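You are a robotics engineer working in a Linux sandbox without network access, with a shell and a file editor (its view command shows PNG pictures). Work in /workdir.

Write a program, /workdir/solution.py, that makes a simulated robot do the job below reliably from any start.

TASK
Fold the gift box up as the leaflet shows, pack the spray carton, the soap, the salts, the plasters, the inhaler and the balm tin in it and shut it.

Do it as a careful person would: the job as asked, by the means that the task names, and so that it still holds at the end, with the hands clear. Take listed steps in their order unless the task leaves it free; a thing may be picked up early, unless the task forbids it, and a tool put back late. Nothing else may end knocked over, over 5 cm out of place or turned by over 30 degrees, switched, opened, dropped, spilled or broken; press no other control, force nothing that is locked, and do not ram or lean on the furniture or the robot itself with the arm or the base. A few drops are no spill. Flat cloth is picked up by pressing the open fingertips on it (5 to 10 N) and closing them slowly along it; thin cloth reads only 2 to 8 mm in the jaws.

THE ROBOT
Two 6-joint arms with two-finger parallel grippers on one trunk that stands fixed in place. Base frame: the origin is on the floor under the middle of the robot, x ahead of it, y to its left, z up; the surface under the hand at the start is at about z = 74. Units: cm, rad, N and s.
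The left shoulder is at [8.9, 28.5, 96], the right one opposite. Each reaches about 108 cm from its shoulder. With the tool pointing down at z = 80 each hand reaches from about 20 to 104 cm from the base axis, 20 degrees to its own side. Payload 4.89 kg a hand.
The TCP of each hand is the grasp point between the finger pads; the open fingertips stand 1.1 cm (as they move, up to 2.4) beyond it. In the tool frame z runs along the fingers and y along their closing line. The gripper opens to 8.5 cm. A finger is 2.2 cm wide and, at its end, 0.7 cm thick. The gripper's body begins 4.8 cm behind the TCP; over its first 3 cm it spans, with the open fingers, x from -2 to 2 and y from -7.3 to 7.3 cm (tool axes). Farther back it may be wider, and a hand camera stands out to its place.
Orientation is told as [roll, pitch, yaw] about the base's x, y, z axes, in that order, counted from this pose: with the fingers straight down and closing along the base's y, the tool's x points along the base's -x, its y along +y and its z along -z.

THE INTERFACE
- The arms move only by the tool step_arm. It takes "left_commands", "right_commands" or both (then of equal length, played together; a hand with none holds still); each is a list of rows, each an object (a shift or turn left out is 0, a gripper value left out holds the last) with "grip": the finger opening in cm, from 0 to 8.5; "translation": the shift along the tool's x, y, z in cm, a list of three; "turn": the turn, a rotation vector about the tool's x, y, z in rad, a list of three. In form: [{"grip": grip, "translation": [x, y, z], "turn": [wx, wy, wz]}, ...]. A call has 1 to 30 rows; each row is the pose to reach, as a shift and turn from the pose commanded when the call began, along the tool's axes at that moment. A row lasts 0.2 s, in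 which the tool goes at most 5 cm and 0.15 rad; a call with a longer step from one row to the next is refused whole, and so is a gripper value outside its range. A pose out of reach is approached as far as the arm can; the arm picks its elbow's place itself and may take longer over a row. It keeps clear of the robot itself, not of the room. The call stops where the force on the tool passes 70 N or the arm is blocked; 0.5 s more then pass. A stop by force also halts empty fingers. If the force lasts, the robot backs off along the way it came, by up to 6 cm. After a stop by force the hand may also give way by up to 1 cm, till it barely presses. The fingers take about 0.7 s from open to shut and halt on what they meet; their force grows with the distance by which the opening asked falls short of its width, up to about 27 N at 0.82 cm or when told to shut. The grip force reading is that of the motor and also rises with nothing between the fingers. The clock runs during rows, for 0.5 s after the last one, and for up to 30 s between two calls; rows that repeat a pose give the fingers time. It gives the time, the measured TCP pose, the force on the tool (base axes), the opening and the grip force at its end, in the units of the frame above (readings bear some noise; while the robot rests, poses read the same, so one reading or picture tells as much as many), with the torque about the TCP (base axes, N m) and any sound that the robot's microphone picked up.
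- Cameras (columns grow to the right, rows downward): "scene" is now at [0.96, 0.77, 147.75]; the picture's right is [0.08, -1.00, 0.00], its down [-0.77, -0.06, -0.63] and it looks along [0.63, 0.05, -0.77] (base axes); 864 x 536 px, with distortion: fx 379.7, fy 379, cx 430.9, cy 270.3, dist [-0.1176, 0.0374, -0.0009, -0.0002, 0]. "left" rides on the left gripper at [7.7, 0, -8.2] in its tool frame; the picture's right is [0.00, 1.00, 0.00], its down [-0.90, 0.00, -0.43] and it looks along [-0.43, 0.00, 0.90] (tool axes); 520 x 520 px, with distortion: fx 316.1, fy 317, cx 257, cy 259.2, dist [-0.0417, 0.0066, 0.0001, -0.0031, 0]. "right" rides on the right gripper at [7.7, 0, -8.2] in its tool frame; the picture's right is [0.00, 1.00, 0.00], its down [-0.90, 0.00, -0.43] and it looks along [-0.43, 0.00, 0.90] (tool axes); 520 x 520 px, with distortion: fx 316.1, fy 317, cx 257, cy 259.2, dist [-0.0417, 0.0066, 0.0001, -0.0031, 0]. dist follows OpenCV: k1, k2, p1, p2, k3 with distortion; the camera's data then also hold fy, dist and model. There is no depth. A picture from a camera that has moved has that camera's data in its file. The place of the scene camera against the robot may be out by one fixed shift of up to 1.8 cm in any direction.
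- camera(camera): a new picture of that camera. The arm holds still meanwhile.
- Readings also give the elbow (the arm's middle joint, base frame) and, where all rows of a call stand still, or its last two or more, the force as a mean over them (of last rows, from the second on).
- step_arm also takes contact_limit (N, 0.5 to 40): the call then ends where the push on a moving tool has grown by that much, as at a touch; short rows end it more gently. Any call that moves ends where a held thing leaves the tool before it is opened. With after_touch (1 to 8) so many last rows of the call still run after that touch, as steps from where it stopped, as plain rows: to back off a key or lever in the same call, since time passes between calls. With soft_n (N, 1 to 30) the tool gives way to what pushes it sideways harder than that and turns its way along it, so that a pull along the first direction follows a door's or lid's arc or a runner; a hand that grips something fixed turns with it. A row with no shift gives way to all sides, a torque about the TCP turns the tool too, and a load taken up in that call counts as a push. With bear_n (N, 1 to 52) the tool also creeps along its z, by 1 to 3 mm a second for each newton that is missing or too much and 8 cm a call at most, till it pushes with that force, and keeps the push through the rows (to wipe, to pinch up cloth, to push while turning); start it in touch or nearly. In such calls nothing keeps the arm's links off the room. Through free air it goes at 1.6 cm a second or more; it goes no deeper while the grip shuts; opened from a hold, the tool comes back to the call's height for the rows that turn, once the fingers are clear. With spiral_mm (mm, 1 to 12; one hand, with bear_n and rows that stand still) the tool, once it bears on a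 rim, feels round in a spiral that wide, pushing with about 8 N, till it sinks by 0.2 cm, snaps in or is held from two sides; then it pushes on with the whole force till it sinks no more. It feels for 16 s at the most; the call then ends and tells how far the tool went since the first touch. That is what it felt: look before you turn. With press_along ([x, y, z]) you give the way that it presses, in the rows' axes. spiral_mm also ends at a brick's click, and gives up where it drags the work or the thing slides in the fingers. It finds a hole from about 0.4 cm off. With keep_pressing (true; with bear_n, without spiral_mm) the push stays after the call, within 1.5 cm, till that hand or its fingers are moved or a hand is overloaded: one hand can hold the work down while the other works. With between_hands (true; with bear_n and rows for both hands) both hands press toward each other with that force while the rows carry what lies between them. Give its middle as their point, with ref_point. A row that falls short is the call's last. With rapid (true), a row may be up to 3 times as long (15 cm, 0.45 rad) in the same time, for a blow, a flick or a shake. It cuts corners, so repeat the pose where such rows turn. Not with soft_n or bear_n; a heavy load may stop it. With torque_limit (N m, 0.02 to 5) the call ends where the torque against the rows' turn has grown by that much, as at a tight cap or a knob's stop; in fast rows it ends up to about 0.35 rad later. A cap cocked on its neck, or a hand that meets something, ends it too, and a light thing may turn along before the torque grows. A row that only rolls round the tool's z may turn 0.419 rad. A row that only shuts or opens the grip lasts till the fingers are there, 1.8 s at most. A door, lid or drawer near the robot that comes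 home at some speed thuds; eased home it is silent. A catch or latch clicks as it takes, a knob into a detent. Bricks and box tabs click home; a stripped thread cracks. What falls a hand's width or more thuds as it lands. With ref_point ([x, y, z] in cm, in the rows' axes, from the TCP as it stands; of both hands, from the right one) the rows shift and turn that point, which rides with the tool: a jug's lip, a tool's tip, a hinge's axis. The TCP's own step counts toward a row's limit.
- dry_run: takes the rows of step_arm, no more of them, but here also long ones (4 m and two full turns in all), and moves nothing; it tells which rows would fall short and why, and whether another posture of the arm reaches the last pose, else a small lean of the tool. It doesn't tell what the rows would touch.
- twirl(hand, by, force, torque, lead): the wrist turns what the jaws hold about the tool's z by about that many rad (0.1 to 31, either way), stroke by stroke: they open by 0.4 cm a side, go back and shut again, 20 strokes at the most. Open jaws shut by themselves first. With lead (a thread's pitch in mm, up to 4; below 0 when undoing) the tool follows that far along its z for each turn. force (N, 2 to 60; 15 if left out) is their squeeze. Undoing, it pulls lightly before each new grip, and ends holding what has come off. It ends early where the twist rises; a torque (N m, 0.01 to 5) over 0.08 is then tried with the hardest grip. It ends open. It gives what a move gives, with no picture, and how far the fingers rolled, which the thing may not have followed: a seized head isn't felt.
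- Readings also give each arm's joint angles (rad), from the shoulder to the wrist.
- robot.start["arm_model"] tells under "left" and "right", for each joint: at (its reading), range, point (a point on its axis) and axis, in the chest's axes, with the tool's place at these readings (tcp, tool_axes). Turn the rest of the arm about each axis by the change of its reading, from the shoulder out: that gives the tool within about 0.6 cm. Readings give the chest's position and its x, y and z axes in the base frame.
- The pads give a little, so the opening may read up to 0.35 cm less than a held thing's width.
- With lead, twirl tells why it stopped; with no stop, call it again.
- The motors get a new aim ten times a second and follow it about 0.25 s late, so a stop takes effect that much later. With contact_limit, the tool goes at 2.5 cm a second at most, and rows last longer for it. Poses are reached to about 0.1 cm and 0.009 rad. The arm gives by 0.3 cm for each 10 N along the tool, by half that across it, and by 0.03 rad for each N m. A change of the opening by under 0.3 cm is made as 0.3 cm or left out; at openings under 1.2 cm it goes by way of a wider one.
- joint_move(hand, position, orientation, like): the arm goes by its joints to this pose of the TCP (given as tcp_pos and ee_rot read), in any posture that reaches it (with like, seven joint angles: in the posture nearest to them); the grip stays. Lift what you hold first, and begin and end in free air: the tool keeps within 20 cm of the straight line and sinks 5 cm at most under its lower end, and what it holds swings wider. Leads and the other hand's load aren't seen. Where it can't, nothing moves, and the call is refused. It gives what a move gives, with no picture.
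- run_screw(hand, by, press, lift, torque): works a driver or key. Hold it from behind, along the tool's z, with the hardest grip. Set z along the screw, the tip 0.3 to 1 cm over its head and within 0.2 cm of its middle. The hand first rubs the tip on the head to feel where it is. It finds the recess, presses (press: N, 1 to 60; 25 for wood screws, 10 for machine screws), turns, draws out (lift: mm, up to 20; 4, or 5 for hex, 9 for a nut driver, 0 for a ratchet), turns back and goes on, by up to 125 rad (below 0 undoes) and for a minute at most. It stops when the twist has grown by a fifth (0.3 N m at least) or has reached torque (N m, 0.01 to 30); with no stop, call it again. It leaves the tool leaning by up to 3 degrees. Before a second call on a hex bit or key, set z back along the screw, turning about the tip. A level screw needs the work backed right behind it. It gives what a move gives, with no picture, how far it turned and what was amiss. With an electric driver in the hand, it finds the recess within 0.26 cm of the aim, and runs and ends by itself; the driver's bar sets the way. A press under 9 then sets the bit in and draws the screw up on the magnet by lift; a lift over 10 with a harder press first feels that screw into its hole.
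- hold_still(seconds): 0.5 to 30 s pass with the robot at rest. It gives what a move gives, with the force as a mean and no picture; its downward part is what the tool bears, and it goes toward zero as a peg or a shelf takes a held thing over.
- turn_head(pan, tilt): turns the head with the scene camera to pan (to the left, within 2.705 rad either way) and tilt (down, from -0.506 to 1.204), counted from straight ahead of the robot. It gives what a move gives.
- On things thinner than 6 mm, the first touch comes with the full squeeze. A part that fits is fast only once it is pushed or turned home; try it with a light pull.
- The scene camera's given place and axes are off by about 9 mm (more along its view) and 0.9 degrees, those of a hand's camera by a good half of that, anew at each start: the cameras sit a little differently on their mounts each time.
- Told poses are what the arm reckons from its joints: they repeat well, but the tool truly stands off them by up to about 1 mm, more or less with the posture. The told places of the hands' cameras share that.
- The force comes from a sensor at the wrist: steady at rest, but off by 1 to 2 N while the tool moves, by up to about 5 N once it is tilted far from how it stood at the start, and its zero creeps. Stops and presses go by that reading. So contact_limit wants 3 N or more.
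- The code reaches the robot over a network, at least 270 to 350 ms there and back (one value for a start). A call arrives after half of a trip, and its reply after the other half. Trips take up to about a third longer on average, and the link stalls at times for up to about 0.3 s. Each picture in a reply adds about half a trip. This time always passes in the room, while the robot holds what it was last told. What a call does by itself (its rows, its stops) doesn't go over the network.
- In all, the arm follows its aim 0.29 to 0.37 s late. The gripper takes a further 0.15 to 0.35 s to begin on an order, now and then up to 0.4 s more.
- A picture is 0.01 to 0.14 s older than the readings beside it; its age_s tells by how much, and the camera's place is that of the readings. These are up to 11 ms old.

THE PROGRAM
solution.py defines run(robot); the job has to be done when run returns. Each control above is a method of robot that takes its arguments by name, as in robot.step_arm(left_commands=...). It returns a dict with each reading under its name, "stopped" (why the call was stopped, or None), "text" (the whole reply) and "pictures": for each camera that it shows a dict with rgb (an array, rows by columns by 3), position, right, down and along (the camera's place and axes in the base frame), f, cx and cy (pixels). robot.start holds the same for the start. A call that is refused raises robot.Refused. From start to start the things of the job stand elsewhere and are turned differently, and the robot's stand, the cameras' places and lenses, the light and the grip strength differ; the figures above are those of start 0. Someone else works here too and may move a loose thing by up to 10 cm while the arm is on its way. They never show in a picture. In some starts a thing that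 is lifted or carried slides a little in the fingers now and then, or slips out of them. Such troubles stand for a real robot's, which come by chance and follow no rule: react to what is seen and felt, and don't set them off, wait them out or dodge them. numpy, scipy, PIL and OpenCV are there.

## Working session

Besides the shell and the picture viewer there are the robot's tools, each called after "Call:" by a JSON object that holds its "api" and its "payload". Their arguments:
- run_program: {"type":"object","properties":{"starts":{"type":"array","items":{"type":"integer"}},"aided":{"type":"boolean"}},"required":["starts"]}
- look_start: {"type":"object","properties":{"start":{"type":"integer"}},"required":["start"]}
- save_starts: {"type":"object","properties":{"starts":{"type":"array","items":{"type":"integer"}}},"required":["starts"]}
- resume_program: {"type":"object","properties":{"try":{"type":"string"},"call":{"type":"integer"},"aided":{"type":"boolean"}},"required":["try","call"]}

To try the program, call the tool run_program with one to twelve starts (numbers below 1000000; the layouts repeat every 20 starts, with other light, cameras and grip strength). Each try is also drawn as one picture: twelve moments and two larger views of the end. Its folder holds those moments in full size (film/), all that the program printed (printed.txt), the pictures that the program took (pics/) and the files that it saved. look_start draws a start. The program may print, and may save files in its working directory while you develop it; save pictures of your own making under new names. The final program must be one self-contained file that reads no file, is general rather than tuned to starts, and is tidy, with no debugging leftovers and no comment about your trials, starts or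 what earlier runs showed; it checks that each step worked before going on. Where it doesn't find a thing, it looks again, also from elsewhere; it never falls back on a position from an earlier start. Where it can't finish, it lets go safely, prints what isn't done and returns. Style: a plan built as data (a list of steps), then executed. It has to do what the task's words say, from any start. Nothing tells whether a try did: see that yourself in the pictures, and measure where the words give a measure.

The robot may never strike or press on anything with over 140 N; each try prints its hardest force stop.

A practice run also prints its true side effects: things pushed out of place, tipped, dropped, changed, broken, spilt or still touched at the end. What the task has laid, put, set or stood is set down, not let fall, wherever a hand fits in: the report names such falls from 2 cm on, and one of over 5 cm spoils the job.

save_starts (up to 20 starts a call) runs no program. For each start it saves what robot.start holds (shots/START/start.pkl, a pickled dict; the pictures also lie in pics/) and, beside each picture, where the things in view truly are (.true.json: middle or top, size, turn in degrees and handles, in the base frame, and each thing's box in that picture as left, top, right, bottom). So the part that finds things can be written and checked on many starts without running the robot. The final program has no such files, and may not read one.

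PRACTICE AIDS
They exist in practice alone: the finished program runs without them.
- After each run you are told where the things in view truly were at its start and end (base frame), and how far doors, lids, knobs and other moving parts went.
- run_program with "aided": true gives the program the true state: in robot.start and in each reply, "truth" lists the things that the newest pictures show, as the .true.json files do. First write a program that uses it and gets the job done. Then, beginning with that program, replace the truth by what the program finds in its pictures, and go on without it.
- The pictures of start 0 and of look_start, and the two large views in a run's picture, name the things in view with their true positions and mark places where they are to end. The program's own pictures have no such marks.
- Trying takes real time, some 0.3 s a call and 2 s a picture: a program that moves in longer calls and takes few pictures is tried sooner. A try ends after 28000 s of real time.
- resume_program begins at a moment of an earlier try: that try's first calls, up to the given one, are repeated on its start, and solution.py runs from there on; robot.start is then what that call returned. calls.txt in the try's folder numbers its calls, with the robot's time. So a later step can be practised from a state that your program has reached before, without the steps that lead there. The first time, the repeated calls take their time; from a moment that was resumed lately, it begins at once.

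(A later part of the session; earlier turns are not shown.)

View /tmp/a.png

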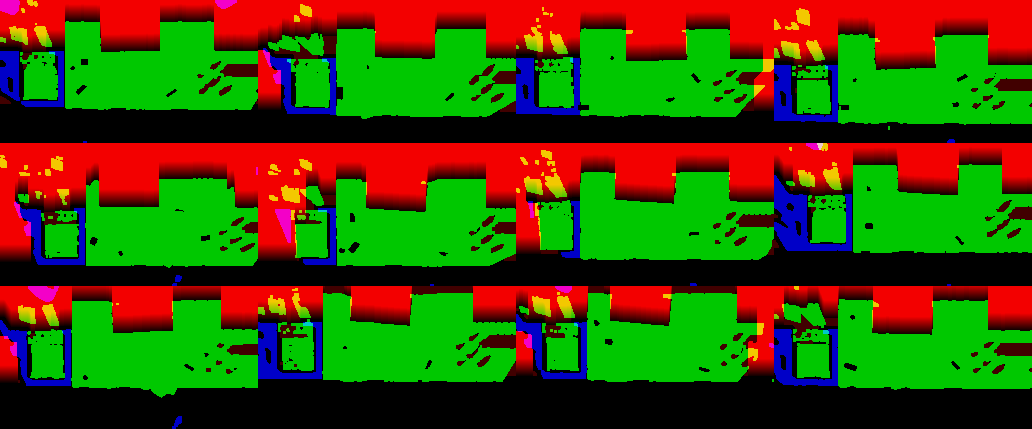

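```bash
cd /workdir/dev; wc -l src/*.py; cat src/d_site.py
```

```text
    97 src/a_head.py
   380 src/b_view.py
   164 src/c_things.py
    88 src/d_site.py
   126 src/e_arms.py
   234 src/f_job.py
   407 src/g_carry.py
   452 src/h_fold.py
    73 src/k_plan.py
   192 src/z_dev.py
  2213 total
# ---------------------------------------------------------------- room on the table

def hand_points(pose, opening, margin):
    """Points on the undersides of the fingers, knuckles, palm, camera and wrist, grown sideways by margin."""
    half = opening / 2
    slabs = [(0.0, -1.1, 1.1, half + 1.3), (2.6, -1.9, 1.9, half + 1.6), (3.3, -1.9, 1.9, half + 2.3),
             (4.2, -1.9, 1.9, half + 3.1), (5.6, -1.9, 1.9, 5.0 + 0.55 * half), (7.0, -3.8, 3.8, 3.8),
             (10.0, 0.0, 9.8, 2.8), (20.0, -6.0, 6.0, 6.0)]
    parts = []
    for level, back, front, side in slabs:
        pitch = 0.4 if level < 5 else 0.9
        x, y = np.meshgrid(*[np.linspace(a - margin, b + margin, int((b - a + 2 * margin) / pitch) + 2)
                             for a, b in ((back, front), (-side, side))])
        parts.append(np.column_stack([x.ravel(), y.ravel(), np.full(x.size, tip_reach(opening) - level)]))
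    return np.vstack(parts) @ pose[1].T + pose[0]


class Site:
    """Where the pictures have shown bare table. What is not bare counts as something standing there."""

    def __init__(self, box, overview):
        self.table = box.table
        self.grid = grid = Grid((15, -90), (115, 90), 0.35, box.table)
        self.middle = vec(box.x, box.y)
        lit = overview.wood & (overview.light > -0.4) | overview.card
        top = grid.joined(grid.opened(overview.sample(lit, overview.project(grid.points)) > 0.5, 3), self.middle)
        x, y = grid.points[..., 0], grid.points[..., 1]
        columns = top.any(0) & (abs(y[0] - box.y) < 45)
        edge_x, edge_y = x[top.argmax(0), 0][columns], y[0][columns]
        line = robust_fit(lambda p: p[0] + p[1] * edge_y - edge_x, (np.median(edge_x), 0),
                          vec(np.median(edge_x), 0), vec(5, 0.1), 8)
        self.behind_edge = x - line[0] - line[1] * y
        self.wood = grid.distance_to(grid.paint(box.faces())) < 0.8
        self.mat = np.zeros(grid.shape, bool)
        self.visited = np.zeros(grid.shape, bool)

    def add(self, view, shows_arms=False):
        """Take in the wood and the blue mat that a view shows; the arms' joints have the mat's colour."""
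        pixels = view.project(self.grid.points)
        plain = view.wood & (view.red > -0.1) & (view.blue < 0.11) & (view.light > -0.65)
        self.wood |= self.grid.opened(view.sample(plain, pixels) > 0.5, 1.5)
        if not shows_arms:
            self.mat |= self.grid.opened(view.sample(view.mat, pixels) > 0.5, 2.2)

    def explain(self, thing):
        """What has hidden the table here was one of the things to pack."""
        self.visited[self.grid.cells(thing.top())] = True

    def fixtures(self):
        """Heights of the rest: wide things lean back like a leaflet, narrow ones are as tall as bottles."""
        grid = self.grid
        bare = grid.joined(self.wood | (grid.distance_to(self.mat) < 2.8) | (self.behind_edge < 2.5), self.middle)
        hidden = grid.opened(~bare, 1.5)
        wide = hidden & (grid.distance_to(grid.opened(hidden, 11)) < 1.2)
        narrow = grid.opened(hidden & ~wide & (grid.distance_to(self.visited) > 1.4), 1.2)
        overhang = int(13 / grid.cell)
        wide = cv2.dilate(wide.astype(np.uint8), np.ones((overhang, 1)), anchor=(0, overhang - 1)) > 0
        x = grid.points[..., 0]
        behind_foot = x - np.maximum.accumulate(np.where(wide, x[0], x), 0)
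        return np.where(wide, np.minimum(1 + 2.1 * behind_foot, 27.0), narrow * 7.3)

    def fixtures_in(self, view):
        """The pixels of a view whose lines of sight end under the fixtures."""
        rows, columns = view.wood.shape
        pixels = np.dstack(np.meshgrid(np.arange(1, columns, 3), np.arange(1, rows, 3)))
        ends = view.on_level(view.pose()[0] + view.rays(pixels), self.table)
        covered = (self.grid.distance_to(self.fixtures() > 0) < 0.5)[self.grid.cells(ends)]
        return cv2.resize(covered.reshape(pixels.shape[:2]).astype(np.uint8), (columns, rows)) > 0


class Relief:
    """The height of everything on the table."""

    def __init__(self, site, things=(), box=None):
        self.grid = site.grid
        self.heights = site.table + site.fixtures()
        for points in [thing.top() for thing in things] + ([box.surface() + UP * CARD / 2] if box else []):
            np.maximum.at(self.heights, self.grid.cells(points), points[:, 2])

    def rise(self, points):
        """How far the points would have to rise to be clear."""
        return float(np.max(self.heights[self.grid.cells(points)] - points[:, 2]))

    def margin(self, pose, opening, margins=(1.2, 0.8, 0.5, 0.25, 0.0)):
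        """The room that a hand has all round at this pose; negative if it has none."""
        return next((m for m in margins if self.rise(hand_points(pose, opening, m)) < 0), -1.0)
```

```bash
cd /workdir/dev; cat src/f_job.py
```

```text
# ---------------------------------------------------------------- looking and getting about

HEADROOM = 2.5


@dataclass(frozen=True)
class Hold:
    """How a hand holds the box down: where its fingertips are, the camera's side, its force and its lean."""
    tip: tuple
    x: tuple = TO_ROBOT
    force: float = 42
    lean: float = 30


ON_BASE_FRONT, ON_BASE_BACK, ON_LID = Hold((0, -3.5, 0.4)), Hold((0, 3.5, 0.4)), Hold((0, 16.5, 0.4))
ON_BACK_WALL = Hold((0, 8.9, 1.0), TO_BACK, lean=40)
ON_RIM = Hold((0, -7.1, 5.15), TO_FRONT, force=15)


class Job:
    """The arms, and all that is known about the table, the box and the things."""

    def __init__(self, robot):
        self.arms = Arms(robot)
        self.cameras = {'scene': Camera(1.5, 1.2), 'left': Camera(0.6, 0.6), 'right': Camera(0.6, 0.6)}
        self.box = self.site = self.load = None
        self.things = {}
        self.seen, self.packed = set(), set()
        self.holds = {}
        self.unsure = ()

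    @property
    def lid_hand(self):
        return 'left' if self.box.lid_side > 0 else 'right'

    @property
    def front_hand(self):
        return other_hand(self.lid_hand)

    def loose_things(self):
        return [thing for name, thing in self.things.items() if name not in self.packed]

    def relief(self, without=(), box=None):
        return Relief(self.site, [thing for name, thing in self.things.items() if name not in without], box or self.box)

    def look(self, camera):
        view = View(self.arms.call('camera', camera=camera)['pictures'][camera], self.cameras[camera])
        if camera in HANDS and camera not in self.holds:
            self.arms.aim[camera] = self.arms.pose(camera)
        if self.site:
            self.site.add(view, shows_arms=camera not in HANDS)
            view.fixtures = self.site.fixtures_in(view)
        return view

    def route(self, hand, goal, opening, relief, load=(), via=()):
        """A way to the goal that keeps the hand, and the load's points (tool axes), over the relief."""
        start = self.arms.aim[hand]
        stops = np.array([start[0], *(vec(*point[:2], start[0][2]) for point in via), goal[0]])
        first, last = yaw_of(start[1]), yaw_of(goal[1])
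        if abs(last - first) > 150 and not via:
            stops = np.linspace(*stops, 3)
        yaws = np.linspace(first, last, len(stops))
        way = [start] + spaced(start, [*zip(stops[1:-1], map(upright, yaws[1:-1])), goal], 3.0)
        rises = []
        for place, axes in way:
            points = np.vstack([hand_points((place, axes), opening, 1.8), np.reshape(load, (-1, 3)) @ axes.T + place])
            rises.append(max(0.0, relief.rise(points) + HEADROOM))
        apart = np.maximum(abs(np.subtract.outer(range(len(way)), range(len(way)))) - 1, 0)
        rises = np.max(np.array(rises) - 2.5 * apart, 1)
        return [within_reach(hand, shifted(pose, UP * rise)) for pose, rise in zip(way, rises)]

    def travel(self, hand, goal, opening=0.0, within=1.0):
        """Take an empty hand over everything in the way, and down to the goal."""
        self.let_up(hand)
        way = self.route(hand, goal, max(opening, self.arms.opening(hand)), self.relief())
        self.arms.go(hand, *way, goal, goal, grip=opening)
        if np.linalg.norm(self.arms.pose(hand)[0] - goal[0]) > within:
            self.arms.settle(hand)
            raise Trouble(f'the {hand} hand does not reach its goal')

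    def hover(self, hand, pose, opening=0.0):
        """Take an empty hand about to a pose, or as far above it as it needs to be clear."""
        rise = max(0.0, self.relief().rise(hand_points(pose, opening, 1.8)) + HEADROOM)
        self.travel(hand, within_reach(hand, shifted(pose, UP * rise)), opening, within=10)

    def rise(self, hand, height=12.0):
        self.arms.shift(hand, UP * max(0.0, self.box.table + height - self.arms.tip(hand)[2]))

    def let_up(self, hand):
        if self.holds.pop(hand, None) is not None:
            self.rise(hand)
            self.arms.settle(hand)

    def park(self, hand):
        """Out of the other hand's way."""
        goal = pose_at(vec(self.box.x - 6, self.box.y + SIDES[hand] * 34, self.box.table + 22), upright(0))
        if np.linalg.norm(self.arms.aim[hand][0] - goal[0]) > 8:
            self.hover(hand, goal)

    def hand_for(self, point):
        """The hand on a point's side of the box; the other one gets out of its way."""
        hand = 'left' if point[1] > self.box.y else 'right'
        self.park(other_hand(hand))
        return hand

    def follow_box(self, view):
        """Update the box, which may have rocked or had its lid pushed, from a view; tells whether that fits."""
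        box = locate_box(self.box, view, self.unsure)
        if not box and 'back wall' in self.box.angles:
            box = locate_box(self.box, view, ('back wall',))
        self.box = box or self.box
        return box is not None

    def refind_box(self):
        """Search the head's picture for a box that has been moved farther than a hand's view can follow."""
        view = self.look('scene')
        guesses = [replace(self.box, yaw=self.box.yaw + yaw) for yaw in range(-40, 41, 4)]
        box, edges = track_box(search_box(guesses, view, 14), view, (2.0, 1.2, 0.8, 0.5))
        moved = math.hypot(box.x - self.box.x, box.y - self.box.y) > 2 or abs(box.yaw - self.box.yaw) > 4
        if moved and edges.agrees() and edges.score() > Edges(self.box, view, 0.5).score() + 10:
            self.box = box

    def inspect(self, hand, tip, x=TO_ROBOT):
        """Look at the box with the fingertips at tip, or else from close by, and update it."""
        for offset in ((0, 0, 0), (2, 2, 4), (3, -3, 8)):
            self.hover(hand, self.box.tool(np.add(tip, offset), x=x))
            view = self.look(hand)
            if self.follow_box(view):
                return view
            self.refind_box()
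        raise Trouble('the box is not where or as it should be')

    def expect(self, angles):
        """These creases are about to be folded; until they are measured, they may stand anyhow."""
        self.box, self.unsure = self.box.folded(angles), tuple(angles)

    def measure(self, hand, tip, x=TO_ROBOT):
        """Look how far the creases are folded."""
        self.inspect(hand, tip, x)
        self.unsure = ()
        return self.box.angles

    def is_holding(self, hand, hold):
        return hand in self.holds and np.linalg.norm(self.holds[hand] - self.box.point(hold.tip)) < 1.5

    def hold(self, hand, hold):
        """Press the box to the table, leaning away from the other hand."""
        if self.is_holding(hand, hold):
            return
        self.park(other_hand(hand))
        self.inspect(hand, (2, min(hold.tip[1], 9), 16))
        lean = -hold.lean if hand == self.lid_hand else hold.lean
        goal = self.box.tool(hold.tip, (0, sin(lean), -cos(lean)), hold.x)
        self.travel(hand, shifted(goal, UP * 0.9))
        self.holds[hand] = self.box.point(hold.tip)
        if self.arms.press(hand, hold.force) < hold.force / 2 or abs(self.arms.pose(hand)[0][2] - goal[0][2]) > 0.9:
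            raise Trouble('the holding hand does not bear on the box')

    def note_things(self, view):
        """Update the loose things that a hand's view shows well, one for each place; gives them by name."""
        matches = [thing for name in KINDS if name not in self.packed
                   for thing in spot_thing(view, name, self.box.table, sizes=resting_sizes(name))[:1]]
        seen = {thing.name: thing for thing in matches if thing.score > 0.8
                and not any(other.score > thing.score and other.distance(thing) < 2 for other in matches)}
        for thing in seen.values():
            self.site.explain(thing)
        self.things.update(seen)
        self.seen.update(seen)
        return seen


def find_blank(job):
    """The blank's rough place from the head's camera, which turns to look for it if need be."""
    guesses = [Box(60, 0, yaw, side, NOMINAL_TABLE, {}) for yaw in range(-60, 61, 4) for side in (1, -1)]
    for pan in (None, 0.0, 0.35, -0.35):
        if pan is not None:
            job.arms.call('turn_head', pan=pan, tilt=0.9)
        view = job.look('scene')
        box, edges = track_box(search_box(guesses, view, 28), view, (2.5, 1.5, 0.8, 0.4), cameras=[view.camera])
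        if edges.found > 80 and edges.support() > 0.8:
            return box, edges
    raise Trouble('the blank is not to be seen')


def view_blank(job):
    """Both hands look at the flat blank from several sides; gives the edges matched in each view."""
    arms, matches = job.arms, []
    spots = {job.front_hand: -7, job.lid_hand: 21}
    for u, height, yaw in ((0, 29, 0), (1, 13, 70), (-3, 13, -60), (3, 20, 0)):
        goals = {hand: pose_at(job.box.point((u, v, height)), upright(job.box.yaw + yaw)) for hand, v in spots.items()}
        arms.play({hand: [goal] * 3 for hand, goal in goals.items()}, grip=0)
        for hand in HANDS:
            view = job.look(hand)
            box, edges = track_box(search_box([job.box], view, 6), view, (1.8, 1.0, 0.5, 0.25), cameras=[view.camera])
            matches.append(edges)
            if edges.found > 40 and edges.support() > 0.8:
                job.box = box
    return matches


def survey(job):
    """Find the blank, learn from it how the cameras really sit, and map the table round it."""
    arms, job.site = job.arms, None
    job.box, overview = find_blank(job)
    matches = view_blank(job)
    views = [edges.view for edges in matches]
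    hand = job.front_hand
    arms.go(hand, job.box.tool((0, -3, 3.5)))
    if not arms.go(hand, job.box.tool((0, -3, -3)), step=0.25, touch=4):
        raise Trouble('the fingers do not find the table')
    job.box = replace(job.box, table=arms.tip(hand)[2] - CARD)
    job.rise(hand, 20)
    cameras = [job.cameras[hand] for hand in HANDS]
    for reach in (0.3, 0.2, 0.2):
        job.box = fit_box(job.box, matches, {}, cameras=cameras)
        matches = [Edges(job.box, view, reach) for view in views]
    if min(edges.support() for edges in matches) < 0.55:
        raise Trouble('the views of the blank do not agree')
    head, placed = job.cameras['scene'], job.box.placements()
    head.mount = robust_fit(lambda mount: overview.errors(placed, mount), head.mount, np.zeros(6), head.slack, 12)
    if Edges(job.box, overview.view, 0.4).support() < 0.75 or max(abs(head.mount / head.slack)) > 4:
        raise Trouble('the blank has moved meanwhile')
    job.site = Site(job.box, overview.view)
    for view in views + [overview.view]:
        job.site.add(view)
    for view in (overview.view, job.look('scene')):
        for name in KINDS:
            for thing in spot_thing(view, name, job.box.table)[:1]:
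                if thing.score > max(0.6, job.things[name].score if name in job.things else 0):
                    job.things[name] = thing
    for view in views:
        job.note_things(view)
```

```bash
cd /workdir/dev; cat src/g_carry.py
```

```text
# ---------------------------------------------------------------- picking and placing

ACROSS, BY_ENDS = 0, 90
EITHER_WAY = (ACROSS, BY_ENDS)


@dataclass
class Grasp:
    """How a hand takes a thing: ACROSS its width or BY_ENDS."""
    way: int
    width: float
    opening: float
    pose: tuple
    margin: float


@dataclass
class Load:
    """A thing in a hand, with its middle at depth along the fingers."""
    hand: str
    thing: Thing
    grasp: Grasp
    depth: float

    def corners(self, painted=False):
        """In the tool's axes."""
        shape = solid(self.thing.name, self.thing.size, painted) @ turn(UP, self.grasp.way).T
        return shape * (1, 1, -1) + (0, 0, self.depth)

    def underside(self, margin):
        x, y, z = self.corners().max(0)
        return Grid((-x - margin, -y - margin), (x + margin, y + margin), 0.3, z).points.reshape(-1, 3)

    def pose(self, point, yaw):
        """The tool's pose that brings the thing's underside to a point."""
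        return point + UP * self.corners()[:, 2].max(), upright(yaw)

    def offset(self, view, place, axes):
        """How far both ends of the thing seem shifted along the fingers' width, in the hand's own view."""
        eye, corners = (view.pose()[0] - place) @ axes, self.corners(painted=True)
        ends = eye[0] + (corners[:, 0] - eye[0]) * (self.depth - eye[2]) / (corners[:, 2] - eye[2])
        half = 0.3 * self.grasp.width
        strip = Grid((ends.min() - 3, -half), (ends.max() + 3, half), 0.05, self.depth).points
        colour = view.sample(KINDS[self.thing.name].colour(view), view.project(strip @ axes.T + place))
        seen = strip[colour.mean(1) > 0.3, 0, 0]
        return np.median([0, seen[0] - ends.min(), seen[-1] - ends.max()]) if len(seen) else 0.0


def places_to_look(job, name):
    """Where a thing was last seen, what looks like it from the head, the table round the box: with how many looks."""
    if name in job.things:
        yield job.things[name].middle(), 4
    for hand in HANDS:
        job.park(hand)
    for thing in spot_thing(job.look('scene'), name, job.box.table, sizes=resting_sizes(name))[:3]:
        if thing.score > 0.4 and math.hypot(thing.x - job.box.x, thing.y - job.box.y) < 65:
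            yield thing.middle(), 4 if thing.score > 0.6 else 2
    for side in (1, -1):
        for x, y in ((-4, 10), (-12, 32), (6, 32), (22, 32)):
            yield vec(job.box.x + x, job.box.y + side * y, job.box.table), 2


def find_thing(job, name):
    """See a thing from close by; gives the hand that looked at it."""
    for place, looks in places_to_look(job, name):
        hand = job.hand_for(place)
        for outward, back, height in ((0, 2, 17), (35, -3, 15), (-50, 0, 13), (85, 0, 13))[:looks]:
            yaw = -outward * SIDES[hand]
            tip = vec(place[0] + back * cos(yaw), place[1] + back * sin(yaw), job.box.table + height)
            job.hover(hand, pose_at(tip, upright(yaw), 6.0), 6.0)
            if name in job.note_things(job.look(hand)):
                return hand
    raise Trouble(f'the {name} is not to be seen')


def find_things(job):
    for name in KINDS:
        if name not in job.seen:
            find_thing(job, name)


def best_grasp(job, thing, ways, box=None, without=()):
    """The roomiest grasp of those that close in one of the given ways."""
    relief, options = job.relief([thing.name, *without], box), []
    length, width, height = thing.size
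    tip = vec(thing.x, thing.y, thing.floor + max(0.6, height - (1.1 if height < 3 else 0.95)))
    for way in ways:
        span = width if way == ACROSS else length
        yaws = range(-90, 91, 15) if length == width else wrap(thing.yaw + way, 180) + vec(-180, 0, 180)
        for yaw in [yaw for yaw in yaws if abs(yaw) <= 125 and span < 7.5]:
            pose = pose_at(tip, upright(yaw), span)
            for opening in (min(span + 2.0, 8.5), span + 1.0):
                margin = relief.margin(pose, opening)
                merit = min(margin, 0.8) + 0.2 * (opening - span) - 0.001 * abs(yaw) - 0.01 * span
                options.append((merit, Grasp(way, span, opening, pose, margin)))
    return max(options, key=lambda option: option[0])[1]


def room_round(job, name, ways=EITHER_WAY, box=None, without=()):
    return best_grasp(job, job.things[name], ways, box, without).margin


def is_held(job, load):
    return abs(job.arms.opening(load.hand) - load.grasp.width + 0.1) < 0.45


def check_load(job, load):
    if not is_held(job, load):
        raise Trouble(f'the {load.thing.name} is not in the fingers')


def look_closer(job, hand, name, ways):
    """Look at a thing that has just been found once more, from right above it."""
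    for _ in range(4):
        thing = job.things[name]
        grasp = best_grasp(job, thing, ways)
        job.hover(hand, shifted(grasp.pose, UP * 7), grasp.opening)
        matches = spot_thing(job.look(hand), name, thing.floor, (thing.middle(), 12), [thing.size])
        if not matches or matches[0].score < 0.6:
            raise Trouble(f'the {name} is no longer where it was seen')
        if matches[0].score > thing.score - 0.1 or matches[0].distance(thing) > 0.8:
            job.things[name] = matches[0]
        job.site.explain(matches[0])
        if matches[0].distance(thing) < 1.2:
            break


def pick_up(job, hand, name, ways):
    """Take a thing in the roomiest of the given ways, and lift it."""
    arms, thing = job.arms, job.things[name]
    grasp = best_grasp(job, thing, ways)
    if grasp.margin < 0:
        raise Trouble(f'there is no room for the fingers round the {name}')
    job.travel(hand, shifted(grasp.pose, UP * 3), grasp.opening)
    if arms.go(hand, grasp.pose, step=0.5, touch=6):
        raise Trouble(f'the fingers meet something above the {name}')
    arms.grip(hand, grasp.width - 0.95)
    load = Load(hand, thing, grasp, grasp.pose[0][2] - thing.middle()[2])
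    if not is_held(job, load) or abs(load.offset(job.look(hand), *arms.pose(hand))) > 0.55:
        arms.grip(hand, grasp.opening)
        raise Trouble(f'the fingers have not closed on the middle of the {name}')
    job.load, arms.carrying = load, True
    arms.shift(hand, UP * 3, step=1.0)
    check_load(job, load)
    return load


def lowest_way(job, load, goal):
    """Of the straight way and those round the lid, the one that keeps the load low and over the table."""
    site, relief = job.site, job.relief(without=[load.thing.name])

    def hazard(way):
        undersides = np.array([place for place, _ in way]) - load.pose(np.zeros(3), 0)[0]
        heights = undersides[:, 2] - site.table
        return np.sum(heights ** 2 + 1000 * (site.behind_edge[site.grid.cells(undersides)] < 2 + heights / 2))

    detours = [[job.box.point((side * u, v, 0)) for v in stops]
               for side in (1, -1) for u in (14, 17, 21) for stops in ((5,), (24, 5), (34, 5))]
    return min((job.route(load.hand, goal, load.grasp.width, relief, load.underside(1.8), via)
                for via in [()] + detours), key=hazard)


def carry(job, load, point, yaw):
    """Bring the load over a point, low but clear of everything."""
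    arms, hand, name = job.arms, load.hand, load.thing.name
    way = lowest_way(job, load, load.pose(point, yaw))
    try:
        arms.go(hand, *way, way[-1], way[-1], step=3.0)
    finally:
        place = arms.tip(hand)
        job.things[name] = replace(load.thing, x=place[0], y=place[1])
    check_load(job, load)


def set_down(job, load, point, yaw, spare, within):
    """Lower the load until it stands and let go, unless it meets something more than within over the point."""
    arms, hand, pose = job.arms, load.hand, load.pose(point, yaw)
    start = arms.aim[hand]
    arms.go(hand, (vec(*pose[0][:2], start[0][2]), pose[1]), step=1.0)
    touched = arms.go(hand, shifted(pose, -UP * 0.9), step=0.4, touch=4)
    check_load(job, load)
    if touched and arms.pose(hand)[0][2] > pose[0][2] + within:
        arms.go(hand, start, step=1.5)
        raise Trouble(f'the {load.thing.name} meets something on its way down')
    job.load, arms.carrying = None, False
    arms.grip(hand, min(load.grasp.width + spare, 8.5))
    job.things[load.thing.name] = replace(load.thing, x=point[0], y=point[1], yaw=yaw + load.grasp.way, floor=point[2])
    arms.shift(hand, UP * 2.5, UP * 10, step=1.5)


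def free_spot(job, hand, thing):
    """A place on a hand's side of the table near a thing, with room for the hand and well away from the box."""
    site, grid = job.site, job.site.grid
    heights = job.relief(without=[thing.name]).heights - site.table
    table = grid.joined(site.wood | (grid.distance_to(site.visited) < 1.4), site.middle) & (site.behind_edge > 0)
    blank = grid.paint(replace(job.box, angles={}).faces())
    room = np.minimum(grid.distance_to(~table | (heights > 0.1)), grid.distance_to(blank | (heights > 9)) - 5)
    merit = np.minimum(room, thing.size[0] / 2 + 5) - 0.05 * np.linalg.norm(grid.points - thing.middle(), axis=2)
    x, y = grid.points[..., 0], grid.points[..., 1]
    merit[(x > 88) | (abs(y) > 60) | ((y - job.box.y) * SIDES[hand] < -5)] = -np.inf
    return grid.points[np.unravel_index(merit.argmax(), merit.shape)]


def lay_aside(job, load):
    """Set the load down on a free part of the table."""
    spot = free_spot(job, load.hand, load.thing)
    carry(job, load, spot + UP * 3, 0)
    set_down(job, load, spot, 0, spare=2.0, within=3.0)
    job.site.explain(job.things[load.thing.name])


def let_go(job):
    """Get rid of the load: on a free part of the table if that can be done, else on whatever is below it."""
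    arms, load = job.arms, job.load
    try:
        check_load(job, load)
        lay_aside(job, load)
    except Trouble as trouble:
        job.load, arms.carrying = None, False
        if is_held(job, load):
            print(trouble)
            arms.go(load.hand, pose_at(vec(*arms.tip(load.hand)[:2], job.box.table), arms.aim[load.hand][1]),
                    step=0.4, touch=4)
            arms.grip(load.hand, load.grasp.opening)


def roomiest_shift(job, thing, lengths):
    """The shift of a thing that leads through the freest space to where the fingers have room."""
    grid = job.site.grid
    taken = job.relief(without=[thing.name]).heights > job.box.table + 1
    room = grid.distance_to(taken | (job.site.behind_edge < 0))

    def merit(shift):
        passed = room[grid.cells(thing.middle() + np.outer(np.linspace(0.2, 1, 5), shift))]
        margin = best_grasp(job, replace(thing, x=thing.x + shift[0], y=thing.y + shift[1]), EITHER_WAY).margin
        return np.minimum(passed, thing.size[0] / 2 + 1).min() + 0.2 * passed.mean() + 0.7 * margin

    return max((length * vec(cos(a), sin(a), 0) for a in range(0, 360, 20) for length in lengths), key=merit)


def drag_clear(job, hand, name):
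    """Press on a thing that the fingers cannot get round, and slide it toward more room."""
    arms, thing, relief = job.arms, job.things[name], job.relief(without=[name])
    u, v, _ = job.box.local(thing.middle())
    is_inside = abs(u) < 9.7 and -7 < v < 12
    if is_inside:
        hand = job.lid_hand
        job.hold(job.front_hand, replace(ON_RIM, tip=(8 if u < 2 else -8, *ON_RIM.tip[1:])))
    shift = roomiest_shift(job, thing, (3,) if is_inside else (3, 6))
    top = thing.middle() + UP * thing.size[2] / 2 + 0.4 * unit(shift)
    yaws = job.box.yaw - job.box.lid_side * vec(0, 30, 75) if is_inside else (0, 30, -30, 60, -60, 90, -90, 120, -120)
    pose = max((pose_at(top, upright(yaw)) for yaw in yaws),
               key=lambda pose: 2 * relief.margin(pose, 0) + relief.margin(shifted(pose, shift), 0))
    if relief.margin(shifted(pose, UP * 3.5), 0) < 0:
        raise Trouble(f'the fingers cannot get at the {name}')
    job.travel(hand, shifted(pose, UP * 3.5))
    if arms.go(hand, pose_at(vec(*top[:2], job.box.table + 1), pose[1]), step=0.2, touch=4):
        arms.slide(hand, shift, 8)
    job.rise(hand)
    job.let_up(other_hand(hand))


def get_at(job, name, neighbours_too=True):
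    """Find a thing and give the fingers room, by moving its neighbours or dragging it; gives the hand to take it."""
    for least_room in (0.25, 0.25, 0.0, 0.0):
        hand = find_thing(job, name)
        if room_round(job, name) >= least_room:
            return hand
        by_distance = sorted(job.loose_things(), key=job.things[name].distance)
        near = [other.name for other in by_distance if 0 < other.distance(job.things[name]) < 10]
        if neighbours_too and room_round(job, name, without=near) >= least_room:
            move_aside(job, near[0], False)
        else:
            drag_clear(job, hand, name)
    return find_thing(job, name)


def move_aside(job, name, neighbours_too=True):
    """Move a thing to where there is room."""
    hand = get_at(job, name, neighbours_too)
    look_closer(job, hand, name, EITHER_WAY)
    lay_aside(job, pick_up(job, hand, name, EITHER_WAY))


def clear_away(job, points):
    """Move aside the things that reach to the points; tells whether there were any."""
    names = [thing.name for thing in job.loose_things() if thing.blocks(points)]
    for name in names:
        move_aside(job, name)
    return bool(names)


# ---------------------------------------------------------------- packing

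@dataclass(frozen=True)
class Place:
    """A thing's spot in the box, the way of its length from the box's u, and how the fingers hold it."""
    spot: tuple
    lengthwise: int
    way: int


PLACES = {
    'spray carton': Place((-5.5, 1.7), 90, ACROSS),
    'soap': Place((2.5, 2.4), 90, ACROSS),
    'salts': Place((6.5, 1.25), 90, BY_ENDS),
    'plasters': Place((-1.55, 2.6), 90, BY_ENDS),
    'inhaler': Place((-2.85, -4.05), 0, BY_ENDS),
    'balm tin': Place((4.6, -3.3), 90, ACROSS),
}


def is_by_box(job, thing):
    u, v, _ = job.box.local(thing.middle())
    return abs(u) < 14 and -14 < v < 25


def may_touch_box(job, thing):
    return np.linalg.norm(job.box.surface() - thing.middle(), axis=1).min() < thing.size[0] / 2 + 0.8


def locate_in_views(views, name, place, floors, sizes):
    """The match that two views bear out best, which also tells how high the thing lies; None if neither has one."""
    matches = []
    for floor in floors:
        for size in sizes:
            pair = [thing for view in views for thing in spot_thing(view, name, floor, (place, 14), [size], False)[:1]]
            if pair:
                score = (sum(thing.score for thing in pair) - 0.5 * min(pair[0].distance(pair[-1]), 1.5)) / 2
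                matches.append(replace(max(pair, key=lambda thing: thing.score), score=score))
    return max(matches, key=lambda thing: thing.score - 0.06 * thing.floor, default=None)


def look_for_stray(job, hand, stray):
    """Update a thing that has slipped in or by the box, and the packed ones; gives the names of those seen."""
    u, v, _ = job.box.local(job.things[stray].middle())
    u, v = (0, max(0, v - 7)) if abs(u) < 8 and v > -5 else (u, v)
    views, seen = [job.inspect(hand, (u + 2, v + side, 15)) for side in (-4, 4)], set()
    for name in job.packed | {stray}:
        floors = (0, CARD, 0.8, 1.3, 1.8, 2.3, 2.8, 3.5) if name == stray else (CARD,)
        sizes = resting_sizes(name) if name == stray else [job.things[name].size]
        thing = locate_in_views(views, name, job.box.point((u, v, 2)), np.add(floors, job.box.table), sizes)
        if thing and thing.score > (0.15 if name == stray and may_touch_box(job, thing) else 0.5):
            job.things[name] = thing
            seen.add(name)
    return seen


def rescue(job, stray):
    """Bring a thing that has slipped in or by the box back to the table, and any packed ones that hem it in."""
    for least_room in (0.25,) * 3 + (0.0,) * 7:
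        hand = job.hand_for(job.things[stray].middle())
        seen = look_for_stray(job, hand, stray)
        if stray not in seen or not may_touch_box(job, job.things[stray]):
            return
        thing = job.things[stray]
        near = [job.things[name] for name in seen if job.things[name].distance(thing) < 7]
        free = [other for other in near if other.score > 0.5 and room_round(job, other.name) >= least_room]
        if not free:
            drag_clear(job, hand, stray)
            continue
        name = min(free, key=thing.distance).name
        job.packed.discard(name)
        lay_aside(job, pick_up(job, hand, name, EITHER_WAY))
        if name == stray:
            return
    raise Trouble(f'the fingers cannot get at the {stray}')


def put_in(job, name):
    """Take a thing from the table and set it down at its place in the box."""
    spot, lengthwise, way = astuple(PLACES[name])
    hand = get_at(job, name)
    if room_round(job, name, (way,)) < 0.25:
        move_aside(job, name)
        hand = find_thing(job, name)
    look_closer(job, hand, name, (way,))
    load = pick_up(job, hand, name, (way,))
    twist = job.box.lid_side * ((lengthwise + way) % 180)
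    for height in (7, 10, 13):
        carry(job, load, job.box.point((*spot, height)), job.box.yaw + twist)
        view = job.look(hand)
        if job.follow_box(view):
            break
        job.refind_box()
    else:
        raise Trouble('the box is not where it should be')
    if abs(load.offset(view, *job.arms.pose(hand))) > 1.0:
        raise Trouble(f'the {name} has slid in the fingers')
    set_down(job, load, job.box.point((*spot, CARD)), job.box.yaw + twist, spare=0.7, within=1.1)
    if not job.things[name].is_in(job.look(hand)):
        raise Trouble(f'the {name} does not lie in its place')
    job.packed.add(name)


def pack(job, name):
    """Pack a thing. What has slipped into the box comes out first, and what has come out goes in again."""
    for stray in job.loose_things():
        if is_by_box(job, stray):
            rescue(job, stray.name)
    for other in PLACES:
        if other not in job.packed:
            put_in(job, other)
        if other == name:
            break
```

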